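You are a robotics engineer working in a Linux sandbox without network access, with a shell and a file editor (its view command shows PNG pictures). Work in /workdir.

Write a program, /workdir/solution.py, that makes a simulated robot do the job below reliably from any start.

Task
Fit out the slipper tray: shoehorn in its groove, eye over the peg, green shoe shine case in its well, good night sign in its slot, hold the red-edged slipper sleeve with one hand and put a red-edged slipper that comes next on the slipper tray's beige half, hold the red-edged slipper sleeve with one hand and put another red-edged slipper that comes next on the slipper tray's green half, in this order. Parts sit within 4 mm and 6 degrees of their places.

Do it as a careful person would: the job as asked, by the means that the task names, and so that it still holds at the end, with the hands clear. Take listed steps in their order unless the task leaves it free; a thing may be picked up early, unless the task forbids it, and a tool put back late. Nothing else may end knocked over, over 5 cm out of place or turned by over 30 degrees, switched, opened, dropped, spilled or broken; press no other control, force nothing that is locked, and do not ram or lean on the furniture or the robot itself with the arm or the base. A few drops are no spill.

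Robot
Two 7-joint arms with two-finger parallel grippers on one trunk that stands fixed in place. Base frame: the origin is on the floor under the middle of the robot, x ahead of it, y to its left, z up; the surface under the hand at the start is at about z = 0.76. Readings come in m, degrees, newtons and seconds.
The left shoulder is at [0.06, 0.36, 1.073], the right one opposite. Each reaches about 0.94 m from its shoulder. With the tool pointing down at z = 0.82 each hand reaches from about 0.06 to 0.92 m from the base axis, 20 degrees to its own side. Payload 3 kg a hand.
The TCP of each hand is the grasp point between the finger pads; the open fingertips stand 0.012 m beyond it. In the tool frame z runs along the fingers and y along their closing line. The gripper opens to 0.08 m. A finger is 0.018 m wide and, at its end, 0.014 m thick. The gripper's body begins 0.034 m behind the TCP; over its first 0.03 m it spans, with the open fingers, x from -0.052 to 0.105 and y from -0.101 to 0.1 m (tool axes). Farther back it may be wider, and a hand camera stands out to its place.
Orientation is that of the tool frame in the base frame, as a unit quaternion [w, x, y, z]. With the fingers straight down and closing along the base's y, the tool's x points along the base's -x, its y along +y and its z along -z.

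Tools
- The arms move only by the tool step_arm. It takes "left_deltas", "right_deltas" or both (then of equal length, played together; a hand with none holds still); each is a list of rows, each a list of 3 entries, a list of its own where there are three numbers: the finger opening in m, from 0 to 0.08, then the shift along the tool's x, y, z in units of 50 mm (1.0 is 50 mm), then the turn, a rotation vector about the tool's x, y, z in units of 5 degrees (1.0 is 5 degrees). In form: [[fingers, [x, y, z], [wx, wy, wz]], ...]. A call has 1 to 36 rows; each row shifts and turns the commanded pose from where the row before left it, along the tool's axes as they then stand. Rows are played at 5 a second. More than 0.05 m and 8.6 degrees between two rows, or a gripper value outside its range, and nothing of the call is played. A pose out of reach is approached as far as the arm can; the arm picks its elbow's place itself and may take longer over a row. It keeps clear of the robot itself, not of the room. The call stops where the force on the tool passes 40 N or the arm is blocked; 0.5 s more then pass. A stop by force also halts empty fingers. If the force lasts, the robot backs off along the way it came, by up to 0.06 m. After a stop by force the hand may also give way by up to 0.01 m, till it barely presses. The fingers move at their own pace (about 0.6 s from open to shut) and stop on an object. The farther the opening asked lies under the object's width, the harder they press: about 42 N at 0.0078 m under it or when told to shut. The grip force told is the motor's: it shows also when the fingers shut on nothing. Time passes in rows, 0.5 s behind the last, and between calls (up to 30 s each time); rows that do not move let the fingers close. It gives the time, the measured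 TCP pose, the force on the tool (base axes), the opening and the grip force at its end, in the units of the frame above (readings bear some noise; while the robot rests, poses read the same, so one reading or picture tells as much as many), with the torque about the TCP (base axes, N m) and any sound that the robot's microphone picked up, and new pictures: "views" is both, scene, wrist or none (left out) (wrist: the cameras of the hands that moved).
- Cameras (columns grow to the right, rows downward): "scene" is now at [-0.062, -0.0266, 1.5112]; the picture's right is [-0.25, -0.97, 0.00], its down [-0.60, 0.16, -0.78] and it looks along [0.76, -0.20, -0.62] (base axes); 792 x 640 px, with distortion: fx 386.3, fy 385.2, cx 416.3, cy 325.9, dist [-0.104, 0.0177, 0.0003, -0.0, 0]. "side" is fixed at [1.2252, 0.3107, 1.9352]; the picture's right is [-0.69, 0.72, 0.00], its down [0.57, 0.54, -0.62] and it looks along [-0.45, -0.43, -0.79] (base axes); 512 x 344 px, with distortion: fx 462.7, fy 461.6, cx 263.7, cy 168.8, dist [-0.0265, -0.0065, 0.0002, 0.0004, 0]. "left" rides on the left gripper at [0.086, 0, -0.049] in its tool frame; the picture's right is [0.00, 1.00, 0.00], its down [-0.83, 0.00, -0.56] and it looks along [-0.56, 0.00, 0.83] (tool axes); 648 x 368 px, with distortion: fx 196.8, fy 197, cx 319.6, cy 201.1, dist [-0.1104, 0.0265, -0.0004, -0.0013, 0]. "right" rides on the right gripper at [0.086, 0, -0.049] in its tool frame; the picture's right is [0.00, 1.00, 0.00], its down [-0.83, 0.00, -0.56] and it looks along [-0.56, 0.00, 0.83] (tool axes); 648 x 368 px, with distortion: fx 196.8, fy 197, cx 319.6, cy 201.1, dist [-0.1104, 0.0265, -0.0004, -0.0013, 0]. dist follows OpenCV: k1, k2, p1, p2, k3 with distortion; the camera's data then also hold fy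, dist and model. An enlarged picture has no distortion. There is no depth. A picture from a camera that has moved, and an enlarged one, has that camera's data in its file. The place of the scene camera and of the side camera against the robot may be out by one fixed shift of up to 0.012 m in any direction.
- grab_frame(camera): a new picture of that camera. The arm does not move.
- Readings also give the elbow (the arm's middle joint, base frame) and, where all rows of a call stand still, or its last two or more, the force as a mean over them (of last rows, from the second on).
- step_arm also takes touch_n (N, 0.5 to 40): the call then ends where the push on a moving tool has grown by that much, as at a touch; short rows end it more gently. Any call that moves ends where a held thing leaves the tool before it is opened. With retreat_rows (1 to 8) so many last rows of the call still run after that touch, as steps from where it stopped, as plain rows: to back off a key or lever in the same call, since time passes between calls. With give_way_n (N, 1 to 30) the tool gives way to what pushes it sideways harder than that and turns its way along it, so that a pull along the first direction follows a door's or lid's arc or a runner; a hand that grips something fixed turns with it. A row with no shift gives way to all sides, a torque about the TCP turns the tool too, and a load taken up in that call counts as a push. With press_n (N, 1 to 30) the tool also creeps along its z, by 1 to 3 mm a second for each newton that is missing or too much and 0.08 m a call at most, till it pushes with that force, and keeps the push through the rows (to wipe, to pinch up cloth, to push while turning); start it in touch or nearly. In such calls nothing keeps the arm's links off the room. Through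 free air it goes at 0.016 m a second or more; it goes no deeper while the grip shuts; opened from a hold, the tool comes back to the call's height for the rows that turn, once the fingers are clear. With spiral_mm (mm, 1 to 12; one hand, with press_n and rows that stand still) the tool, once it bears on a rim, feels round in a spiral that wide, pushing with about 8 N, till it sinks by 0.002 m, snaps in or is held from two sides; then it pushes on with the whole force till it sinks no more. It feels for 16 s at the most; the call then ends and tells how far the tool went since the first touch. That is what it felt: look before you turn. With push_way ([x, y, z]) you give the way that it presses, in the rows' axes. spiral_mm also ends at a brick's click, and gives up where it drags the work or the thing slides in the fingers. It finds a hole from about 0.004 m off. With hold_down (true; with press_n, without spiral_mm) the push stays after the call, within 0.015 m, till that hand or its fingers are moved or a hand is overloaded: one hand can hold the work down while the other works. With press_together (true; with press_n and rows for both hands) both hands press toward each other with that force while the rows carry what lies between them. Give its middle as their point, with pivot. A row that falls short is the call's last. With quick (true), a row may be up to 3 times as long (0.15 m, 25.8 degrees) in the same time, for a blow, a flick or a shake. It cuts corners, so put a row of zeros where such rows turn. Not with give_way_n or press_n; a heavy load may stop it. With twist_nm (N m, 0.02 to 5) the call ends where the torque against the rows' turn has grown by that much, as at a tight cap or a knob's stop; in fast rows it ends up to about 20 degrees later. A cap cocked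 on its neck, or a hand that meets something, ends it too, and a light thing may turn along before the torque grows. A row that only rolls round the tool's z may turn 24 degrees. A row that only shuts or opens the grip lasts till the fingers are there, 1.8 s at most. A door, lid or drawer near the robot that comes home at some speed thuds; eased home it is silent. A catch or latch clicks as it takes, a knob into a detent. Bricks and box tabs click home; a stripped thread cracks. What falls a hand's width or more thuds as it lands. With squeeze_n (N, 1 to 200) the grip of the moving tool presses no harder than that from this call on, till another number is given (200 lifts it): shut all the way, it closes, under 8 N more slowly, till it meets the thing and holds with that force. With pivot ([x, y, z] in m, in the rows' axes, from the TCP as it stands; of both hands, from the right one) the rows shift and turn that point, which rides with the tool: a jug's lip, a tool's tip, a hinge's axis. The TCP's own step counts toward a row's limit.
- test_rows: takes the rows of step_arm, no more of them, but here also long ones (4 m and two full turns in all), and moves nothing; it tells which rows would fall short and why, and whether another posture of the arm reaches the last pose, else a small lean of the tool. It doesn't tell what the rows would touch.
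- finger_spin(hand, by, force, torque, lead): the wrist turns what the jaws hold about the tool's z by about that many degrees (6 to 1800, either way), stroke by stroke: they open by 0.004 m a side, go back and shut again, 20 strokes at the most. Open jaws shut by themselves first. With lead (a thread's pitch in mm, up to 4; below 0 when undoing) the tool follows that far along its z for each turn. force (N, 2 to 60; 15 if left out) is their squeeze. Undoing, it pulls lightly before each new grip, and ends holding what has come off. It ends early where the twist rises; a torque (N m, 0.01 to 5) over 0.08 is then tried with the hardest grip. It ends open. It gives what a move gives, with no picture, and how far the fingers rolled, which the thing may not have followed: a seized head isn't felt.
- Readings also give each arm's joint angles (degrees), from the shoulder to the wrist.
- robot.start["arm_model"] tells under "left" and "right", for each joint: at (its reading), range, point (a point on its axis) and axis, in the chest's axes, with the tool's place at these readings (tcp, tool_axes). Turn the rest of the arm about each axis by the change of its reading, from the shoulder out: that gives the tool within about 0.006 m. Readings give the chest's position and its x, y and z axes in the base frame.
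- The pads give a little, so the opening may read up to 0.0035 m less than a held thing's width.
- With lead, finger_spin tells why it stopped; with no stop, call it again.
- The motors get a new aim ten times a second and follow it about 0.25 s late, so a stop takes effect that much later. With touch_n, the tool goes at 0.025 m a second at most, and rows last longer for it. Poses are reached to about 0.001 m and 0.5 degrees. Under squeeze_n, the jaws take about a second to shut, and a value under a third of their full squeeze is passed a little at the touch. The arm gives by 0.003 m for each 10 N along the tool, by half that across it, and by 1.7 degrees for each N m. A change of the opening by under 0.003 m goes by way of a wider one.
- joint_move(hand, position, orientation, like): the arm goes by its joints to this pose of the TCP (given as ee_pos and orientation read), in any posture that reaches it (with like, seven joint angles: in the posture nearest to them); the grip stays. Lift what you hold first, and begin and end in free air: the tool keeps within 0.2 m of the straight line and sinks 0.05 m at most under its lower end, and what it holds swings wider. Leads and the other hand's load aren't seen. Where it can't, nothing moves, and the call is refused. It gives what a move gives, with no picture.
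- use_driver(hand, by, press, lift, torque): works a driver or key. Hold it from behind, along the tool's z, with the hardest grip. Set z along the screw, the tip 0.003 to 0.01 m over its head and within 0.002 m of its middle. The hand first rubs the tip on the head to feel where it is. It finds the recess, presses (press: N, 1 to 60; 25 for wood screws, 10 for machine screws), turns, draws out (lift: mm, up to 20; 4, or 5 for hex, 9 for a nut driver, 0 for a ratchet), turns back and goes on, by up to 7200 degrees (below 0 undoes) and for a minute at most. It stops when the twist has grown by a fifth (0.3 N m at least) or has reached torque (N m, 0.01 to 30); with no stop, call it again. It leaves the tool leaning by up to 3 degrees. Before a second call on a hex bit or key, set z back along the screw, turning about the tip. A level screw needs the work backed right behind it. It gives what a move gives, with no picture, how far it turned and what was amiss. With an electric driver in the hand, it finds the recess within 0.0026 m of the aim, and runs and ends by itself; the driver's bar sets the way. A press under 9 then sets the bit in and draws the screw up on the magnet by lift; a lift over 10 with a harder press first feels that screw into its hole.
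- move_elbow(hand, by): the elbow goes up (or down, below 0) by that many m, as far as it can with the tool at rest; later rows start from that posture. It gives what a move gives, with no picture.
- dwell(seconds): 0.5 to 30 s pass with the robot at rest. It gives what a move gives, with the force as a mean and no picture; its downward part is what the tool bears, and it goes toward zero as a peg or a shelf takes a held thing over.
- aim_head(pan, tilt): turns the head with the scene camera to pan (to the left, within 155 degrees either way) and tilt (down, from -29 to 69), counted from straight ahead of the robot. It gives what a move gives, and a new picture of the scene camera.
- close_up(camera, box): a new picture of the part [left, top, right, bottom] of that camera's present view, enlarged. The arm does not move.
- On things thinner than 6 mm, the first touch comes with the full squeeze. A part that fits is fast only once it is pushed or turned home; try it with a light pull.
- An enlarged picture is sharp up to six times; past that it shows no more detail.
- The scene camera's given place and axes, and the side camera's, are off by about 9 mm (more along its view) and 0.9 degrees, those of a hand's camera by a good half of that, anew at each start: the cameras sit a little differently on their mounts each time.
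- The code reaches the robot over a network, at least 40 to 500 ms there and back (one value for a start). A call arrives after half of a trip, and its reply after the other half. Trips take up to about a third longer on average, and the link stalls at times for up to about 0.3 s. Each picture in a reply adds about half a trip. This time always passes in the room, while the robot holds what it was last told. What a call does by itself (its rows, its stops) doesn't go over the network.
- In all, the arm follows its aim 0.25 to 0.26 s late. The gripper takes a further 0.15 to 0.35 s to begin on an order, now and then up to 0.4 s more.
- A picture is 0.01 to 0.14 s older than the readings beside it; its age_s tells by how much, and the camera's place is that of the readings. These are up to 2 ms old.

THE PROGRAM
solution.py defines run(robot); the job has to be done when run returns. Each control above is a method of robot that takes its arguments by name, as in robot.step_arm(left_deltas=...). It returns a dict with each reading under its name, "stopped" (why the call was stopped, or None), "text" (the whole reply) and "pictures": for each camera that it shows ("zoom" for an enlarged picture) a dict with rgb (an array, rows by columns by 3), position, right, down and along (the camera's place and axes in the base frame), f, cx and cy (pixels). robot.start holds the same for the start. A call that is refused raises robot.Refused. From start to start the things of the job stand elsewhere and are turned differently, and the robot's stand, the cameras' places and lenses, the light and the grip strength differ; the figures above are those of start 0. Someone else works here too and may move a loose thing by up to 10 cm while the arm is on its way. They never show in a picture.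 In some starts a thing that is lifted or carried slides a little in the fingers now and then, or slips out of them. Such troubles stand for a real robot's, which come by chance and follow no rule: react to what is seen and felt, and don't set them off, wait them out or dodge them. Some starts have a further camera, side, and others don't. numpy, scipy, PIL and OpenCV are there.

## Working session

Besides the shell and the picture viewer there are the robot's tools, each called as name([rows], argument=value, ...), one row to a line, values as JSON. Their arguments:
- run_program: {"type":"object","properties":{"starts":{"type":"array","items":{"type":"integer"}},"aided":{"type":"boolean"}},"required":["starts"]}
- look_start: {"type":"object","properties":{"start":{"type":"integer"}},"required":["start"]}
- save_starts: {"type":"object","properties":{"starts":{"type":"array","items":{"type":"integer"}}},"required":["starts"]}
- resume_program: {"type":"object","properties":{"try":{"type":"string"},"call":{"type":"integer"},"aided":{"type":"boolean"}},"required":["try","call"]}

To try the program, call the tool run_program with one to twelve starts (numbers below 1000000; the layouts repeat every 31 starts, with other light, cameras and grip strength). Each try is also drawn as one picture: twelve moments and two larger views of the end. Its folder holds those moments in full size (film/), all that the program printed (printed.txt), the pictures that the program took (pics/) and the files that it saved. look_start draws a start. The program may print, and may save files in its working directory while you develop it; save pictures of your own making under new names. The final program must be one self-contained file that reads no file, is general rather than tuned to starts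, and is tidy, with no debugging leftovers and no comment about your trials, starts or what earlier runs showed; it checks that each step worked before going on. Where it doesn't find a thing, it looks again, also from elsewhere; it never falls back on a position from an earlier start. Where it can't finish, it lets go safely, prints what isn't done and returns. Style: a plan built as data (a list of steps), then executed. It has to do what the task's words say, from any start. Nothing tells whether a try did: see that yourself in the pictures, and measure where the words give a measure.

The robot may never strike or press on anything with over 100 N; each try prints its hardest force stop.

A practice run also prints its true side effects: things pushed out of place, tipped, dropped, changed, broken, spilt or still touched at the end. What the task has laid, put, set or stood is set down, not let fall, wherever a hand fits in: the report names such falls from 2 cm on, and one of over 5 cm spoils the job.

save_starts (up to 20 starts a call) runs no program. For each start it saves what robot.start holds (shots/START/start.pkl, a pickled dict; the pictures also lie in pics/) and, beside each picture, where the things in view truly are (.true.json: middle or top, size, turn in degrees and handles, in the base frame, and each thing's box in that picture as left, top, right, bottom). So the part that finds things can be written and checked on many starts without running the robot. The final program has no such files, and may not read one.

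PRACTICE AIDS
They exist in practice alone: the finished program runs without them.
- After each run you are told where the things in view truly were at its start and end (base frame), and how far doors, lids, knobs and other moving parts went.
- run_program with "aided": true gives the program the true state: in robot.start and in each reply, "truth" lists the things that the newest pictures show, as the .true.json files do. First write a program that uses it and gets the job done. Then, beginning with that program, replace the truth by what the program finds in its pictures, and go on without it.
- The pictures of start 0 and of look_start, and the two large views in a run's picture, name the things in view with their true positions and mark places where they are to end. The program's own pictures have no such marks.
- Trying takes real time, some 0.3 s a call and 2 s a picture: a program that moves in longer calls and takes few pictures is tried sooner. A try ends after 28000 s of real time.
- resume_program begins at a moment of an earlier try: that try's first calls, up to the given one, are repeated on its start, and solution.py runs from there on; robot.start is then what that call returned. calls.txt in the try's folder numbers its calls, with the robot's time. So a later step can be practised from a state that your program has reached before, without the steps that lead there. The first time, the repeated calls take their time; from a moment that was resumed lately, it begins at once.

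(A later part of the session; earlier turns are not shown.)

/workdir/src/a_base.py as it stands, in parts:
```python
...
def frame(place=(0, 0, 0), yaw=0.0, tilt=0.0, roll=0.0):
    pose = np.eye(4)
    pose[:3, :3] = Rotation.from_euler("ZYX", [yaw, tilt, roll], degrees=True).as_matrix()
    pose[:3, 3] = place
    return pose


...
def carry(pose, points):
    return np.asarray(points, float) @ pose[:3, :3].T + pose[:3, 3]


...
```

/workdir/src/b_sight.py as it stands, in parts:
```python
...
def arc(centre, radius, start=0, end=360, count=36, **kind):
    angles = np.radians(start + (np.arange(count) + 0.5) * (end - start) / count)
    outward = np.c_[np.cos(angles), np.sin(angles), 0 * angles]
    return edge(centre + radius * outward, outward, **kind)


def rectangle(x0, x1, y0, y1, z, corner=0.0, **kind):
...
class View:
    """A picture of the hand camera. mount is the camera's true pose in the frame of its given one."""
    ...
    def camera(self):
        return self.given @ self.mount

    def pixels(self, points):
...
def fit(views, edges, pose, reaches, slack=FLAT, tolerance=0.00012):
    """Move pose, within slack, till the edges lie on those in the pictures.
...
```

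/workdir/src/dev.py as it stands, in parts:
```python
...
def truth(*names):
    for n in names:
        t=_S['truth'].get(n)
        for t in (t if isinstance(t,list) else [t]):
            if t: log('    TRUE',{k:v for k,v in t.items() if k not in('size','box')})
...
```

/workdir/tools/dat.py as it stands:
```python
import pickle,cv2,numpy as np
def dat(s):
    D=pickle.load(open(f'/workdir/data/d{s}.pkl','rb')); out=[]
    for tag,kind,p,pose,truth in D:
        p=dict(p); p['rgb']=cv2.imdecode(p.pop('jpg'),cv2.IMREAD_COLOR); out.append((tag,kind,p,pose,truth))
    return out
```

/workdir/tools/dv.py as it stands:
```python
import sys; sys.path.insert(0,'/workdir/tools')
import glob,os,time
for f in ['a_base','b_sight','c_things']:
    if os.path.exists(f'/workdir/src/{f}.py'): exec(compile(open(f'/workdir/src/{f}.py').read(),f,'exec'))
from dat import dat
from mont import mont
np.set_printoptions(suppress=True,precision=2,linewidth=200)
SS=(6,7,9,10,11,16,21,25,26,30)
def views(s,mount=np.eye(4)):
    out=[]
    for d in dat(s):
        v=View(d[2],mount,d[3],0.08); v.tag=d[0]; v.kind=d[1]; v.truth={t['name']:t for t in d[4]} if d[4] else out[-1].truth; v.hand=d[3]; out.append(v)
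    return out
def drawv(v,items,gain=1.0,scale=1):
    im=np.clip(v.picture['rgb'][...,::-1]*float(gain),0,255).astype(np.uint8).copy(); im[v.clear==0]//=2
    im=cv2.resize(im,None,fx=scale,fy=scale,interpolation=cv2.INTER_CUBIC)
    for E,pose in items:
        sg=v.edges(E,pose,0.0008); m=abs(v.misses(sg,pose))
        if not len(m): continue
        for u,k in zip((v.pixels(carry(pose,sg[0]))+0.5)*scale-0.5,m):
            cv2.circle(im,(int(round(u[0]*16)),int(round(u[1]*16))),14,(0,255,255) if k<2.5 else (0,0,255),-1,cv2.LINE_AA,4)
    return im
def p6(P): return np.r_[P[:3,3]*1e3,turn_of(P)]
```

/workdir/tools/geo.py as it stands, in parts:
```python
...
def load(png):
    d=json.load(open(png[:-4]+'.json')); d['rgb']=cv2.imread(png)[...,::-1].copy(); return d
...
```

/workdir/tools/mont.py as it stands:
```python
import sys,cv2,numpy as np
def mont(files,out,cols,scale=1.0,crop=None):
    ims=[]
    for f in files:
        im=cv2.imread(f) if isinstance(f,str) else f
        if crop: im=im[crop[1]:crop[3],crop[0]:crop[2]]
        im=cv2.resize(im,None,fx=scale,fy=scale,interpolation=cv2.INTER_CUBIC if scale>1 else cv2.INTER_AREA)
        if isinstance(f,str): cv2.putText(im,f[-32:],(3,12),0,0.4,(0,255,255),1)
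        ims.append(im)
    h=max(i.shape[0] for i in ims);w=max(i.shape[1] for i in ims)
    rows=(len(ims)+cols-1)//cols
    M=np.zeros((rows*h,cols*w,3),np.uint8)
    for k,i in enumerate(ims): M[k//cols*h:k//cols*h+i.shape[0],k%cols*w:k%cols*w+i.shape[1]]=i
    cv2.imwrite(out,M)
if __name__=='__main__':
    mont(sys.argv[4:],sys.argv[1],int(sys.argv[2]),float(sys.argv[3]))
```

```bash
cd /workdir; grep -v '^ *[0-9.]* *#' runs/020_start0/log.txt | cut -c1-150 | head -12; cut -c1-175 runs/020_start6/log.txt | sed 's/  */ /g' | awk '/== shoe shine/{f=1} f'
```

```text
   4.3     spot slipper tray None
   7.8     spot slipper tray None
  12.2     spot slipper tray None
  16.6     spot slipper tray [ 820.2 -328.3  760.    -0.     0.    -0.1]
  31.6     spot slipper tray [ 820.2 -328.3  760.    -0.     0.    -0.1]
  31.6     spot slipper tray None
  31.6     spot slipper tray None
  31.6     spot slipper tray None
  31.6     spot slipper tray None
  31.6 Traceback (most recent call last):
  File "solution.py", line 942, in run
    job.calibrate(); log('mount',p6(job.mount),job.table)
 76.0 == shoe shine case
 80.4 #53 move<travel<pick r 13 [ 625.7 -117.7 835.1 79.3 0.2 -0. ] F [0.4, 0.1, -0.2] w73.7 q [2, 33, 22, 112, -19, 38, -43] 
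 80.4 fit examine #55 share 0.90 change [-5.7 -0.2 -0.1 -0. 0. 3.1] at [ 619.2 -116.8 760.1 -0. 0. -7.4]
 82.0 #56 move<pick<fit_part r 1 [ 617.7 -116. 802.3 83.2 -0.3 0.2] F [0.0, 0.1, -0.5] w73.7 q [2, 36, 21, 113, -22, 35, -46] 
 82.9 #57 move<nudge<trim r 1 [ 620. -116.8 801.9 83.1 -0.3 0.2] F [0.3, -0.6, 0.5] w73.7 q [2, 37, 21, 112, -22, 35, -46] 
 84.5 #58 feel<pick<fit_part r 5 [ 620.2 -116.7 784.6 83.1 -0.3 0.2] F [-0.9, -0.7, 0.3] w73.7 q [3, 39, 20, 112, -22, 33, -45] 
 86.7 #59 grip<pick<fit_part r 2 [ 620.1 -116.8 784.5 83.1 -0.3 0.2] F [0.1, 0.7, 0.0] w59.5 q [3, 39, 20, 112, -22, 33, -45] 
 87.9 #60 move<nudge<pick r 3 [ 618.6 -116.4 800.4 83.2 -0.2 0.3] F [0.4, 0.7, -0.4] w59.5 q [2, 37, 21, 113, -22, 35, -46] 
 90.8 #61 move<travel<insert r 7 [701.4 5.2 811.4 87.7 -0.3 0.2] F [-0.8, -0.7, -0.7] w59.5 q [14, 55, 21, 76, -22, 53, -48] 
 90.8 fit gauge #63 share 0.91 change [-1.5 1.3 -0.2 0.2 -0.1 0.2] at [699.9 6.5 786.8 0.2 -0.1 -2.6]
 90.8 fit check_tray #63 share 0.77 change [-0. 0.2 0.7 0. 0. 0.1] at [ 783.3 -175.2 760.7 0. 0. -2.5]
 93.2 #64 move<insert<fit_part r 1 [699.5 5.5 809.2 87.7 -0.3 0.2] F [0.1, -0.2, -0.1] w59.5 q [14, 55, 21, 77, -22, 52, -47] 
 94.1 #65 move<nudge<trim r 1 [699.5 5.4 807.8 87.7 -0.3 0.2] F [-0.8, 0.0, 0.1] w59.5 q [14, 55, 21, 77, -22, 52, -47] 
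 95.0 #66 move<nudge<trim r 1 [700.5 5.5 807.8 87.7 -0.3 0.2] F [-0.2, -0.1, 0.1] w59.5 q [14, 56, 21, 76, -22, 52, -47] 
 95.9 #67 move<nudge<trim r 1 [699.4 5.6 809.4 87.7 -0.3 0.2] F [0.1, -0.6, 0.4] w59.5 q [14, 55, 21, 77, -22, 52, -47] 
 96.8 #68 move<nudge<trim r 1 [700.8 4.4 807.9 87.7 -0.3 0.2] F [-0.3, -0.4, 0.2] w59.5 q [14, 55, 21, 76, -22, 52, -47] 
 98.1 #69 feel<insert<fit_part r 7 [700.6 5.1 804.6 87.7 -0.3 0.2] F [-0.1, 0.3, 0.2] w59.5 q [14, 56, 21, 76, -22, 52, -47] STOP stopped in row 3 (right hand): the f
 99.2 #70 move<insert<fit_part r 2 [699.6 5.3 814.5 87.7 0.2 0.3] F [0.3, -0.4, -0.3] w59.5 q [14, 55, 21, 76, -22, 53, -47] 
 99.2 fit gauge #72 share 0.93 change [ 0.2 -0. -0.1 -0.2 -0.1 0.2] at [698.2 6.3 789.8 -0.5 0. -2.4]
 99.2 fit check_tray #72 share 0.82 change [-0.2 0.1 0.2 0. -0. -0. ] at [ 783.1 -175.1 760.9 0. -0. -2.5]
 101.0 #73 move<insert<fit_part r 2 [699.8 4.6 807.2 87.7 -0.3 0.3] F [-0.8, 0.0, -0.5] w59.5 q [14, 55, 21, 77, -22, 52, -47] 
 101.9 #74 move<nudge<trim r 1 [699.9 6. 808.4 87.7 -0.3 0.3] F [0.0, -0.6, 0.8] w59.5 q [14, 55, 21, 76, -22, 52, -47] 
 102.8 #75 move<nudge<trim r 1 [699.7 4.7 808.1 87.7 -0.3 0.2] F [-0.2, -0.8, 0.1] w59.5 q [14, 55, 21, 77, -22, 52, -47] 
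 103.7 #76 move<nudge<trim r 1 [699.6 5.6 807.8 87.7 -0.3 0.3] F [0.0, 0.2, -0.8] w59.5 q [14, 55, 21, 76, -22, 52, -47] 
 105.4 #77 feel<insert<fit_part r 7 [700.5 6.3 803.2 87.7 -0.3 0.2] F [-0.2, 0.0, -0.5] w59.5 q [14, 56, 21, 76, -22, 52, -47] STOP stopped in row 5 (right hand): the 
 106.7 #78 move<insert<fit_part r 3 [699.5 5.6 815. 87.7 -0.3 0.3] F [0.2, -0.3, 0.0] w59.5 q [14, 55, 21, 77, -22, 53, -47] 
 106.7 fit gauge #80 share 0.83 change [-0.1 0.2 0. 0.1 0. 0. ] at [698. 7. 790.4 0.1 0. -2.4]
 106.7 fit check_tray #80 share 0.88 change [ 0.3 -0.2 0.2 -0. -0. 0.1] at [ 783.4 -175.3 761.1 -0. -0. -2.4]
 108.6 #81 move<insert<fit_part r 2 [700.3 4.5 808. 87.7 -0.3 0.3] F [0.7, -0.5, -1.2] w59.5 q [14, 55, 21, 76, -22, 52, -48] 
 109.5 #82 move<nudge<trim r 1 [699.2 4.6 808.2 87.7 -0.3 0.2] F [-0.7, -0.8, -0.1] w59.5 q [14, 55, 21, 77, -22, 52, -47] 
 110.5 #83 move<nudge<trim r 1 [700.2 5.6 807.8 87.7 -0.3 0.3] F [0.5, 0.5, 0.3] w59.5 q [14, 55, 21, 76, -22, 52, -47] 
 111.3 #84 move<nudge<trim r 1 [700.3 4.5 809.2 87.7 -0.3 0.3] F [-0.5, 0.4, -0.4] w59.5 q [14, 55, 21, 76, -22, 52, -48] 
 112.2 #85 move<nudge<trim r 1 [700.5 4.5 808. 87.7 -0.3 0.3] F [0.6, 0.7, 0.3] w59.5 q [14, 55, 21, 76, -22, 52, -48] 
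 113.6 #86 feel<insert<fit_part r 7 [700.4 4.6 804.6 87.7 -0.3 0.2] F [0.1, 0.5, 1.3] w59.5 q [14, 56, 21, 76, -22, 52, -48] STOP stopped in row 3 (right hand): the fo
 115.0 #87 move<insert<fit_part r 3 [700.4 5.2 815.4 87.7 0. 0.6] F [-1.4, 0.0, 0.9] w59.5 q [14, 55, 21, 76, -21, 54, -48] 
 115.0 fit gauge #89 share 0.91 change [ 0.3 -0.4 -0.1 -0.1 -0.1 -0.5] at [699.1 6.1 790.7 -0.3 0.2 -2.9]
 115.0 fit check_tray #89 share 0.83 change [ 0. -0.2 0.1 -0. -0. -0. ] at [ 783.5 -175.5 761.2 -0. -0. -2.4]
 117.0 #90 move<insert<fit_part r 2 [699.2 4.7 807.8 88.1 -0.4 0.2] F [-0.2, -0.1, -0.7] w59.5 q [14, 55, 21, 77, -22, 52, -48] 
 117.9 #91 move<nudge<trim r 1 [699.3 4.7 807.9 88.1 -0.3 0.3] F [0.5, 0.5, -0.4] w59.5 q [14, 55, 21, 77, -22, 52, -48] 
 119.0 #92 move<nudge<trim r 1 [700.3 5.8 809. 88.1 -0.3 0.3] F [0.0, -0.9, 0.2] w59.5 q [14, 55, 21, 76, -22, 52, -48] 
 120.0 #93 move<nudge<trim r 1 [698.9 5. 807.5 88.1 -0.3 0.3] F [0.0, 0.7, 0.5] w59.5 q [14, 55, 21, 77, -22, 52, -48] 
 120.8 #94 move<nudge<trim r 1 [700.3 5.1 808.4 88.1 -0.3 0.3] F [0.0, -0.2, -0.8] w59.5 q [14, 55, 21, 76, -22, 52, -48] 
 123.2 #95 feel<insert<fit_part r 7 [700.4 6.2 796.6 88.1 -0.3 0.3] F [0.8, 0.9, 0.0] w59.5 q [14, 57, 21, 76, -22, 52, -48] STOP stopped in row 7 (right hand): the fo
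 124.6 #96 grip<let_go<insert r 2 [700.4 6.2 796.6 88.1 -0.3 0.3] F [0.4, -0.7, -0.1] w68.6 q [14, 57, 21, 76, -22, 52, -48] 
 125.9 #97 move<nudge<let_go r 3 [700.8 5.1 835.5 88.1 -0.3 0.3] F [0.5, 0.1, -0.6] w68.6 q [14, 53, 22, 77, -21, 54, -48] 
 125.9 fit is_seated #99 share 0.25 change [-0.8 -4.8 4.5 -0.2 4.4 -2.4] at [697.6 1.4 770.6 -0.1 4.4 -4.9]
 125.9 fit check_tray #99 share 0.73 change [ 0.1 -0.1 -0.1 -0.1 -0. 0.1] at [ 783.6 -175.7 761.1 -0.1 -0. -2.3]
 125.9 FAIL the shoe shine case does not lie right in its seat
 128.0 #100 grip<run<<module> r 1 [700.6 5.1 836.2 88.1 -0.3 0.3] F [-0.1, -0.1, 0.0] w78.6 q [14, 53, 22, 77, -21, 54, -48] 
 129.1 #101 move<nudge<run r 2 [699.6 5.8 896.2 88.1 -0.3 0.3] F [0.4, 0.1, -0.5] w78.6 q [13, 47, 23, 77, -19, 59, -49] 
 129.1 TRUE {'name': 'shoe shine case', 'centre': [0.7, 0.005, 0.785], 'yaw': -92.0, 'tilt': 0, 'foot_top_z': [0.772, 0.798]}
 129.1 TRUE {'name': "slipper tray's green half", 'top': [0.719, -0.173, 0.765], 'yaw': -93.0}
 129.1 == good night sign
 132.6 #103 move<travel<pick r 13 [654. -8.9 855. 180.1 40.4 0.1] F [0.4, -0.3, -0.1] w78.6 q [22, 36, 9, 107, -90, 22, -71] 
 132.6 fit examine #105 share 0.56 change [-4.2 -3.6 0. 0. 0. -1.9] at [649.3 -12.7 765. 0. 0. -2.2]
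 132.6 spot good night sign [628.4 -7.4 765. 0. 0. 177.7]
 135.6 #107 move<travel<pick r 1 [629.4 -8.2 854.8 177.4 39.9 0.1] F [-0.4, -0.7, 0.5] w78.6 q [23, 33, 9, 111, -89, 25, -67] 
 135.6 fit examine #109 share 0.91 change [-0.4 0.3 -0. -0. -0. 0. ] at [628. -7. 765. -0. -0. -2.3]
 137.2 #110 move<pick<fit_part r 1 [627.1 -5.4 839.6 177.9 40. 0.2] F [0.4, 0.4, 0.3] w78.6 q [24, 35, 9, 110, -92, 25, -65] 
 138.1 #111 move<nudge<trim r 1 [628.3 -8.1 837.6 177.9 39.9 0.2] F [0.6, -0.2, -0.4] w78.6 q [24, 35, 9, 110, -92, 24, -65] 
 139.0 #112 move<nudge<trim r 1 [628.5 -8. 839. 177.8 39.9 0.1] F [0.4, 0.2, -0.1] w78.6 q [23, 35, 9, 110, -92, 24, -65] 
 139.9 #113 move<nudge<trim r 1 [627.3 -6.5 839. 177.8 39.9 0.1] F [-0.1, 0.1, 0.2] w78.6 q [24, 35, 9, 110, -92, 24, -65] 
 142.4 #114 feel<pick<fit_part r 9 [627. -6.2 804.5 177.9 39.9 0.2] F [0.2, 0.5, 0.2] w78.6 q [24, 39, 8, 108, -96, 24, -60] 
 144.0 #115 grip<pick<fit_part r 2 [627.2 -6.2 804.8 177.9 39.9 0.2] F [0.2, -0.4, 0.0] w69.7 q [24, 39, 8, 108, -96, 24, -60] 
 145.3 #116 move<nudge<pick r 3 [627.4 -6. 820.6 177.8 39.9 0.1] F [0.3, 0.1, 0.0] w69.7 q [24, 37, 8, 109, -94, 24, -62] 
 148.0 #117 move<travel<insert r 10 [ 926.1 -182.4 825.8 177.8 39.9 -0.1] F [-0.6, -0.1, 0.3] w69.7 q [1, 76, 21, 48, -56, 25, -133] 
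 148.0 fit gauge #119 share 0.65 change [-3.4 2.4 -9.4 0.3 0. -0.3] at [ 923.7 -179.8 776.6 0.5 0. -2.5]
 148.0 fit check_tray #119 share 0.51 change [-0.6 -0.5 -1. 0.1 0. -0.1] at [ 783. -176.2 760.1 0.1 0. -2.4]
 148.0 spot slipper tray None
 154.8 #120 move<travel<survey r 23 [ 660.1 -197.5 1054.6 0. 21.9 0.2] F [0.9, -0.6, -0.2] w69.7 q [6, 29, 10, 78, 1, 94, 16] 
 154.8 spot slipper tray None
 157.8 #122 move<travel<survey r 5 [ 617.4 -420. 1057.9 -0.3 25.1 -0.4] F [0.9, 0.5, 0.4] w69.7 q [-7, 19, 3, 92, -3, 94, -4] 
 157.8 spot slipper tray None
 162.5 #124 move<travel<survey r 10 [ 568.6 26.5 1050.9 25.1 15.1 0.2] F [0.3, 0.2, -0.2] w69.7 q [19, 28, 22, 82, -6, 86, 16] 
 162.5 spot slipper tray [ 783.8 -176.2 760.3 -0. -0.1 -2.5]
 169.3 #126 move<travel<insert r 20 [ 931.7 -183.7 834.6 178.3 40.2 0.6] F [0.1, 0.4, -0.6] w69.7 q [0, 77, 23, 46, -58, 27, -135] 
 169.3 fit gauge #128 share 0.73 change [ -0.6 -10. 0.1 -0.8 0.1 0.5] at [ 928.6 -191.5 785.4 -0.8 -0.2 -2. ]
 169.3 fit check_tray #128 share 0.56 change [-0.3 -0.3 0.1 0.1 -0. 0.1] at [ 783.5 -176.4 760.4 0. -0.1 -2.4]
 171.2 #129 move<insert<fit_part r 2 [ 931.8 -176.4 829.3 177.1 40.1 -0.7] F [-0.2, 0.5, -0.7] w69.7 q [1, 78, 23, 44, -57, 27, -135] 
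 172.2 #130 move<nudge<trim r 1 [ 930.6 -175.2 829. 177.2 40.1 -0.7] F [-0.7, 0.7, -0.5] w69.7 q [1, 78, 23, 44, -57, 27, -134] 
 174.5 #131 feel<insert<fit_part r 8 [ 931.1 -174.3 813.4 177.2 40.2 -0.5] F [-0.1, 0.1, -0.3] w69.7 q [2, 81, 23, 41, -57, 27, -135] 
 176.0 #132 grip<let_go<insert r 2 [ 931.1 -174.4 813.3 177.2 40.1 -0.7] F [-0.1, 0.2, 0.2] w78.4 q [2, 81, 23, 41, -56, 27, -135] 
 177.2 #133 move<nudge<let_go r 3 [ 930. -174.8 852.2 177.2 40.1 -0.7] F [0.0, 0.1, -0.6] w78.4 q [0, 74, 23, 48, -57, 27, -134] 
 177.2 fit is_seated #135 share 0.52 change [-4. -1.1 3.2 -0.4 1.6 3.2] at [ 923.6 -183.4 768.6 -0.3 1.6 0.8]
 177.2 fit check_tray #135 share 0.58 change [-0.6 0. -0.2 0.1 -0. -0.1] at [ 782.9 -176.4 760.2 0.1 -0. -2.4]
 177.2 FAIL the good night sign does not lie right in its seat
 178.9 #136 grip<run<<module> r 1 [ 930.1 -175. 852.6 177.2 40.1 -0.7] F [0.2, -0.1, 0.0] w78.4 q [0, 74, 23, 48, -57, 27, -134] 
 180.0 #137 move<nudge<run r 2 [ 931.2 -173.5 911.3 177.2 40.1 -0.7] F [0.0, -0.5, -0.4] w78.4 q [-2, 68, 28, 52, -58, 31, -134] 
 180.0 TRUE {'name': 'good night sign', 'centre': [0.937, -0.172, 0.779], 'yaw': -90.0, 'tilt': 90, 'foot_top_z': [0.777, 0.782]}
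 180.0 TRUE {'name': "slipper tray's green half", 'top': [0.719, -0.173, 0.765], 'yaw': -93.0}
```

```bash
cd /workdir; ls runs/020_start6/*.jpg | tr '\n' ' '; python3 tools/mont.py view/a.png 3 0.9 runs/020_start6/v063_1.jpg runs/020_start6/v063_0.jpg runs/020_start6/v099_1.jpg runs/020_start6/v119_1.jpg runs/020_start6/v128_1.jpg runs/020_start6/v119_0.jpg $(ls runs/020_start21/v*_1.jpg | sed -n '2p;3p;6p'); cut -c1-150 runs/020_start21/log.txt | sed 's/  */ /g' | sed 's/ q \[[^]]*\]//' | awk '/== shoehorn/{f=1} f' | head -48
```

```text
runs/020_start6/v013_0.jpg runs/020_start6/v019_0.jpg runs/020_start6/v024_0.jpg runs/020_start6/v024_1.jpg runs/020_start6/v036_0.jpg runs/020_start6/v036_1.jpg runs/020_start6/v045_0.jpg runs/020_start6/v045_1.jpg runs/020_start6/v051_0.jpg runs/020_start6/v051_1.jpg runs/020_start6/v055_0.jpg runs/020_start6/v055_1.jpg runs/020_start6/v063_0.jpg runs/020_start6/v063_1.jpg runs/020_start6/v072_0.jpg runs/020_start6/v072_1.jpg runs/020_start6/v080_0.jpg runs/020_start6/v080_1.jpg runs/020_start6/v089_0.jpg runs/020_start6/v089_1.jpg runs/020_start6/v099_0.jpg runs/020_start6/v099_1.jpg runs/020_start6/v105_0.jpg runs/020_start6/v105_1.jpg runs/020_start6/v109_0.jpg runs/020_start6/v109_1.jpg runs/020_start6/v119_0.jpg runs/020_start6/v119_1.jpg runs/020_start6/v128_0.jpg runs/020_start6/v128_1.jpg runs/020_start6/v135_0.jpg runs/020_start6/v135_1.jpg  16.4 == shoehorn
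 26.3 #12 move<travel<draw_tray r 2 [ 791. -240.7 824. 180. 11.6 -0.2] F [-0.3, -0.5, -0.6] w0.0 
 26.3 fit check_tray #13 share 0.94 change [-0.1 0.1 0.4 -0.1 -0.2 0.1] at [ 825.4 -274.7 759.8 -0.1 -0.2 0.1]
 28.3 #14 move<draw_tray<fit_part r 1 [ 790.8 -243. 785.7 180.2 12.2 0.4] F [-0.1, 0.0, -0.5] w0.0 
 30.1 #15 feel<draw_tray<fit_part r 5 [ 791.2 -244. 778.8 180.2 12.1 0.4] F [0.1, -0.2, -0.3] w0.0 STOP 
 31.2 #16 press<draw_tray<fit_part r 2 [ 791.3 -243.9 778.8 180.1 12.2 0.2] F [-2.6, -1.0, 6.1] w0.0 
 32.9 #17 press<draw_tray<fit_part r 4 [ 765.7 -243. 778.8 180.1 12.4 0.2] F [1.8, 2.0, 4.3] w0.0 
 34.0 #18 move<nudge<draw_tray r 2 [ 765. -245.1 855. 180.1 12.4 0.2] F [0.4, -0.3, -0.2] w0.0 
 34.0 fit check_tray #19 share 0.92 change [-2.6 -0.2 -0.1 -0.1 -0.1 -1.4] at [ 798.8 -274.9 759.7 -0.1 -0.1 -1.3]
 38.9 #21 move<travel<pick r 17 [ 488.3 -125.9 829.7 55.2 25.1 0.1] F [-1.1, -0.4, -0.6] w36.2 
 38.9 fit examine #23 share 1.00 change [-1. 0.3 0. -0. 0. 0.1] at [ 466. -162.1 759.4 0. 0. -124.5]
 40.4 #24 move<pick<fit_part r 1 [ 490.5 -127.8 795.1 55.7 25.2 0.1] F [-0.9, 0.3, 0.9] w36.2 
 42.1 #25 feel<pick<fit_part r 5 [ 490.7 -127.7 778.2 55.8 25.1 0.2] F [0.8, -0.7, -0.1] w36.2 
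 43.5 #26 grip<pick<fit_part r 2 [ 490.6 -128.1 778.3 55.8 25. 0.2] F [0.3, 0.2, -0.3] w21.8 
 44.8 #27 move<nudge<pick r 3 [ 490.4 -128. 794.1 55.8 25.1 0.2] F [-0.1, -0.9, -0.5] w21.8 
 49.5 #28 move<travel<insert r 19 [864.4 -98.8 818.2 179. 25.1 0.4] F [-0.2, 0.0, -0.8] w21.8 
 49.5 fit gauge #30 share 1.00 change [-0.2 -0.6 0.6 -0.3 -0.3 0.4] at [ 906.2 -100.3 799.9 -0.4 -0.4 -1. ]
 49.5 fit check_tray #30 share 1.00 change [ 0.2 -0.1 -0.3 0. -0.1 -0. ] at [ 799.1 -275. 759.3 0. -0.1 -1.3]
 51.3 #31 move<insert<fit_part r 2 [865.6 -97.9 810.3 178.8 25.1 -0.2] F [-0.2, -0.2, -0.7] w21.8 
 53.6 #32 feel<insert<fit_part r 8 [865.8 -97.7 795.8 178.8 25.1 -0.2] F [-0.3, 0.5, 0.3] w21.8 
 55.1 #33 grip<let_go<insert r 2 [865.7 -97.8 795.7 178.8 25.1 -0.2] F [0.8, 0.1, -0.4] w30.6 
 56.4 #34 move<nudge<let_go r 3 [864.9 -97.8 835.4 178.8 25.1 -0.2] F [-1.3, 0.8, -0.2] w30.6 
 56.4 fit is_seated #36 share 1.00 change [ 0.8 -1.2 0.6 -0.6 -0.6 -0.5] at [ 908. -100.9 771.9 -0.6 -0.6 -1.8]
 56.4 fit check_tray #36 share 0.99 change [-0.2 0.1 -0.1 0. -0.1 -0. ] at [ 798.9 -274.9 759.3 0. -0.1 -1.4]
 56.4 OK shoehorn
 56.4 TRUE {'name': 'shoehorn', 'centre': [0.845, -0.098, 0.78], 'yaw': -92.0, 'tilt': 0, 'foot_top_z': [0.772, 0.788]}
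 56.4 TRUE {'name': "slipper tray's green half", 'top': [0.733, -0.272, 0.765], 'yaw': -91.0}
 56.4 == shoe shine case
 61.7 #38 move<travel<pick r 14 [ 634.6 -229.8 833. 72.8 0. 0.2] F [-0.9, -0.8, -0.1] w48.5 
 61.7 fit examine #40 share 0.12 change [ 0.5 -2.8 -0. -0. -0. 4. ] at [ 637.2 -231.4 759.3 0. -0. 76.7]
 61.7 spot shoe shine case [ 548.6 -231.1 759.3 -0. 0. 73.4]
 64.4 #42 move<travel<pick r 2 [ 548.4 -230.5 833.9 73.1 -0.1 -0.1] F [0.4, 0.2, -0.1] w48.5 
 64.4 fit examine #44 share 0.83 change [-0.5 0.8 -0.1 -0. -0. -2.4] at [ 549.5 -230.9 759.2 -0. -0. -109. ]
 66.1 #45 move<pick<fit_part r 1 [ 549.9 -229.9 801.2 71.3 -0.1 -0.1] F [0.1, -0.3, 0.6] w48.5 
 66.9 #46 move<nudge<trim r 1 [ 550. -230.8 801.2 71.3 -0.1 -0.1] F [-0.1, 0.0, 0.1] w48.5 
 68.6 #47 feel<pick<fit_part r 5 [ 549.8 -231.4 783.5 71.3 -0.1 -0.1] F [-0.6, -0.2, -0.2] w48.5 
 70.1 #48 grip<pick<fit_part r 2 [ 549.6 -231.5 783.3 71.3 -0.1 -0.1] F [0.4, 0.3, 0.3] w33.5 
 71.4 #49 move<nudge<pick r 3 [ 549.7 -231.8 799.4 71.3 -0.1 -0.1] F [0.6, 1.0, -0.3] w33.5 
 75.7 #50 move<travel<insert r 17 [710.8 -94.7 812.2 178.3 0.1 0.1] F [0.3, 0.5, 0.0] w33.5 
 75.7 fit gauge #52 share 0.73 change [-1.6 -1.3 0.3 0. 0.5 1.5] at [708.6 -95.9 788.4 -0.1 0.3 -0.5]
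 75.7 fit check_tray #52 share 0.94 change [ 0.3 0.4 0.5 -0. 0.1 0.2] at [ 799.3 -274.6 759.8 -0. 0.1 -1.1]
 77.5 #53 move<insert<fit_part r 2 [713.1 -94.1 805.7 177.9 -0. -0.3] F [-0.4, 0.9, -0.4] w33.5 
 78.4 #54 move<nudge<trim r 1 [712.8 -94.1 806.7 178.1 -0. -0.3] F [0.5, 1.1, -1.0] w33.5 
 79.9 #55 feel<insert<fit_part r 7 [713. -93.7 803.3 178.1 -0. -0.3] F [-0.6, -0.6, -0.1] w33.5 STOP stopped 
 80.9 #56 move<insert<fit_part r 2 [712. -94. 812.4 178.1 0. 0.2] F [-1.1, 0.2, 0.3] w33.5 
 80.9 fit gauge #58 share 0.98 change [ 0.3 0.2 -0.4 0.2 -0.6 -0.9] at [710.1 -95.1 788.2 -0. -0.3 -1.6]
 80.9 fit check_tray #58 share 0.95 change [-0.3 -0.7 -0.2 0. 0. -0.2] at [ 798.9 -275.2 759.7 0. 0. -1.3]
 82.8 #59 move<insert<fit_part r 2 [712.7 -94. 805.7 178.1 0. 0.2] F [-0.6, -0.2, 0.6] w33.5 
```

View /workdir/view/a.png

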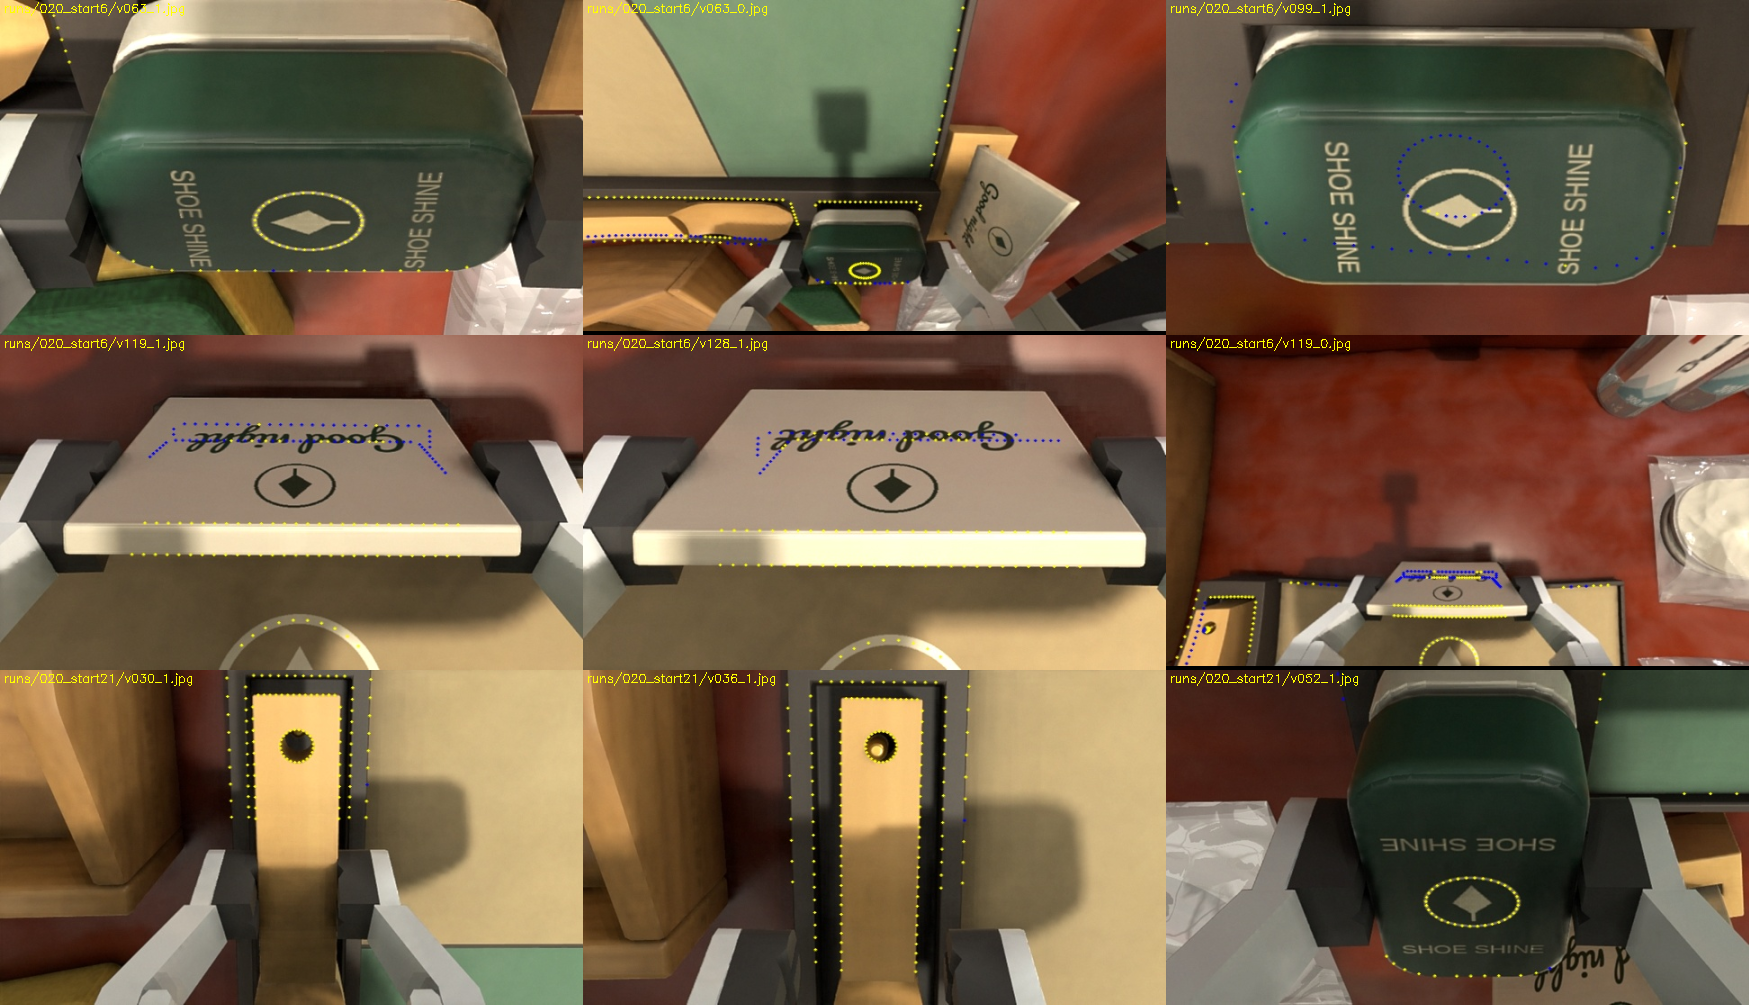

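```bash
cd /workdir; cat >> tools/dv.py <<'E'
import pickle
def rv(run):
    out=[]
    for who,n,p,hand,w,mount,T in pickle.load(open(f'/workdir/runs/{run}/views.pkl','rb')):
        p=dict(p); p['rgb']=cv2.imdecode(p.pop('jpg'),1); v=View(p,mount,hand,w); v.who,v.n,v.hand,v.w,v.truth=who,n,hand,w,T; v.zoom='dist' not in p; out.append(v)
    return out
def wire(v,items,gain=1.4):
    im=np.clip(v.picture['rgb'][...,::-1]*float(gain),0,255).astype(np.uint8).copy()
    for pts,col in items:
        for u in v.pixels(pts):
            if abs(u).max()<3000: cv2.circle(im,(int(round(u[0]*16)),int(round(u[1]*16))),14,col,-1,cv2.LINE_AA,4)
    return im
E
cut -c1-130 runs/020_start21/log.txt | sed 's/  */ /g' | tail -7; python3 - <<'E'
exec(open('/workdir/tools/dv.py').read())
out=[]
for run in ('020_start21','020_start6','020_start11'):
    V=rv(run)
    for v in V:
        if v.zoom and 'shoe shine case' in v.truth and v.who in('examine','gauge','is_seated'):
            t=v.truth['shoe shine case']; c=np.array(t['centre']); P=frame(c-[0,0,0.013],t['yaw']+90)
            if norm(c-v.hand[:3,3])>0.09: continue
            R=arc((0,0,0.026),0.0074,stripe=0.00045)
            Q,sh=fit([v],R,P,(0.004,0.002,0.001),(0.02,0.02,1e-5,1e-4,1e-4,1e-4))
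            g=v.truth["slipper tray's green half"]
            print(run,v.who,v.n,'true-hand',(c-v.hand[:3,3])*1e3,'seen-true',(Q-P)[:3,3]*1e3,round(sh,2),'cam',(v.camera[:3,3]-c)*1e3)
            if len(out)<6 and v.n<75: out.append(wire(v,[(carry(Q,R[:,:3]),(0,255,255))]+[(carry(Q,rectangle(-.03,.03,-.017,.017,z,0.01)[:,:3]),col) for z,col in((0,(0,0,255)),(0.024,(255,255,0)))]))
mont(out,'view/a.png',3,0.9)
E
```

```text
 109.1 #89 move<insert<fit_part r 2 [712.4 -94.2 805.7 178.5 -0.3 0.2] F [0.1, 0.5, -0.2] w33.5 q [-5, 54, 34, 86, -36, 52, -
 110.0 #90 move<nudge<trim r 1 [712.6 -94.6 806.6 178.5 -0.3 0.2] F [-0.3, -0.3, 0.2] w33.5 q [-5, 54, 34, 86, -36, 52, -137]
 110.8 #91 move<nudge<trim r 1 [713.4 -94.3 806.5 178.5 -0.3 0.2] F [0.1, 0.5, -0.1] w33.5 q [-5, 54, 34, 86, -36, 52, -137] 
 111.7 #92 move<nudge<trim r 1 [712.5 -94.4 806.6 178.5 -0.3 0.2] F [-0.5, -0.5, -0.3] w33.5 q [-5, 54, 34, 86, -36, 52, -137
 112.6 #93 move<nudge<trim r 1 [712.3 -93.1 806.6 178.5 -0.3 0.2] F [-0.2, -0.1, 0.4] w33.5 q [-5, 54, 34, 86, -36, 52, -137]
 113.9 #94 feel<insert<fit_part r 7 [713.4 -93.4 803.4 178.5 -0.3 0.1] F [-0.5, -0.2, 0.5] w33.5 q [-5, 55, 34, 86, -36, 52, 
 113.9 FAIL the shoe shine case does not go into its seat
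020_start21 examine 44 true-hand [  0.6  -0.5 -60.9] seen-true [ 0.26 -0.49 -0.  ] 1.0 cam [-27.38 -78.43 107.45]
020_start21 gauge 52 true-hand [  0.2  -0.3 -10.2] seen-true [-1.07 -0.96 -0.  ] 1.0 cam [83.08 -6.24 56.27]
020_start21 gauge 58 true-hand [  0.    0.  -10.4] seen-true [-0.58 -1.15 -0.  ] 1.0 cam [82.94 -7.69 56.75]
020_start21 gauge 63 true-hand [ -0.1  -0.2 -10.8] seen-true [-1.84 -0.57  0.  ] 1.0 cam [83.25 -6.42 56.67]
020_start21 gauge 72 true-hand [ 0.   0.4 -9.8] seen-true [-0.28 -1.2  -0.  ] 1.0 cam [83.65 -7.02 56.27]
020_start21 gauge 79 true-hand [ -0.3   0.2 -10.6] seen-true [-1.46 -1.06  0.  ] 1.0 cam [83.52 -7.69 56.77]
020_start21 gauge 88 true-hand [ -0.2   0.4 -10.1] seen-true [-0.24 -1.57 -0.  ] 0.78 cam [82.88 -7.32 56.64]
020_start6 examine 55 true-hand [ -5.7  -0.3 -62.1] seen-true [-0.84  1.3  -0.  ] 1.0 cam [-13.44 -82.77 110.25]
020_start6 gauge 63 true-hand [ -0.4  -1.2 -11.4] seen-true [-1.19  1.97  0.  ] 1.0 cam [ -6.95 -84.03  58.66]
020_start6 gauge 72 true-hand [  0.4  -1.3 -11.5] seen-true [-1.83  2.15 -0.  ] 1.0 cam [ -7.55 -83.34  59.46]
020_start6 gauge 80 true-hand [ -0.5  -1.6 -12. ] seen-true [-0.97  3.71  0.  ] 1.0 cam [ -6.75 -83.23  59.26]
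020_start6 gauge 89 true-hand [ -0.4  -1.2 -11.4] seen-true [-0.86  1.61 -0.  ] 1.0 cam [ -6.36 -83.94  59.08]
020_start6 is_seated 99 true-hand [ -0.8  -0.1 -50.5] seen-true [-1.19  1.24 -0.  ] 1.0 cam [ -5.85 -84.75  98.26]
020_start6 examine 105 true-hand [ 46.   13.9 -70. ] seen-true [0. 0. 0.] 0.0 cam [-12.22 -16.77 161.91]
020_start11 examine 41 true-hand [  0.3  -0.4 -61.5] seen-true [-1.51 -1.39 -0.  ] 1.0 cam [ 78.19 -16.32 114.3 ]
020_start11 gauge 48 true-hand [  0.7  -0.1 -12. ] seen-true [-2.21 -0.7  -0.  ] 1.0 cam [79.21 -5.34 64.31]
020_start11 gauge 57 true-hand [  0.7   0.2 -11.4] seen-true [-2.24 -0.77 -0.  ] 1.0 cam [78.96 -6.85 64.2 ]
020_start11 gauge 66 true-hand [  0.7  -0.5 -10.9] seen-true [-1.91 -0.4  -0.  ] 1.0 cam [79.16 -6.45 64.11]
020_start11 gauge 72 true-hand [  0.5   0.3 -11.7] seen-true [-1.4  -1.11 -0.  ] 1.0 cam [79.56 -7.62 63.53]
020_start11 gauge 80 true-hand [  0.4   0.5 -11.9] seen-true [-2.72 -0.89  0.  ] 1.0 cam [79.69 -6.77 64.43]
020_start11 gauge 85 true-hand [  0.2  -0.4 -12.2] seen-true [-2.72 -0.11  0.  ] 1.0 cam [79.89 -5.97 64.63]
```

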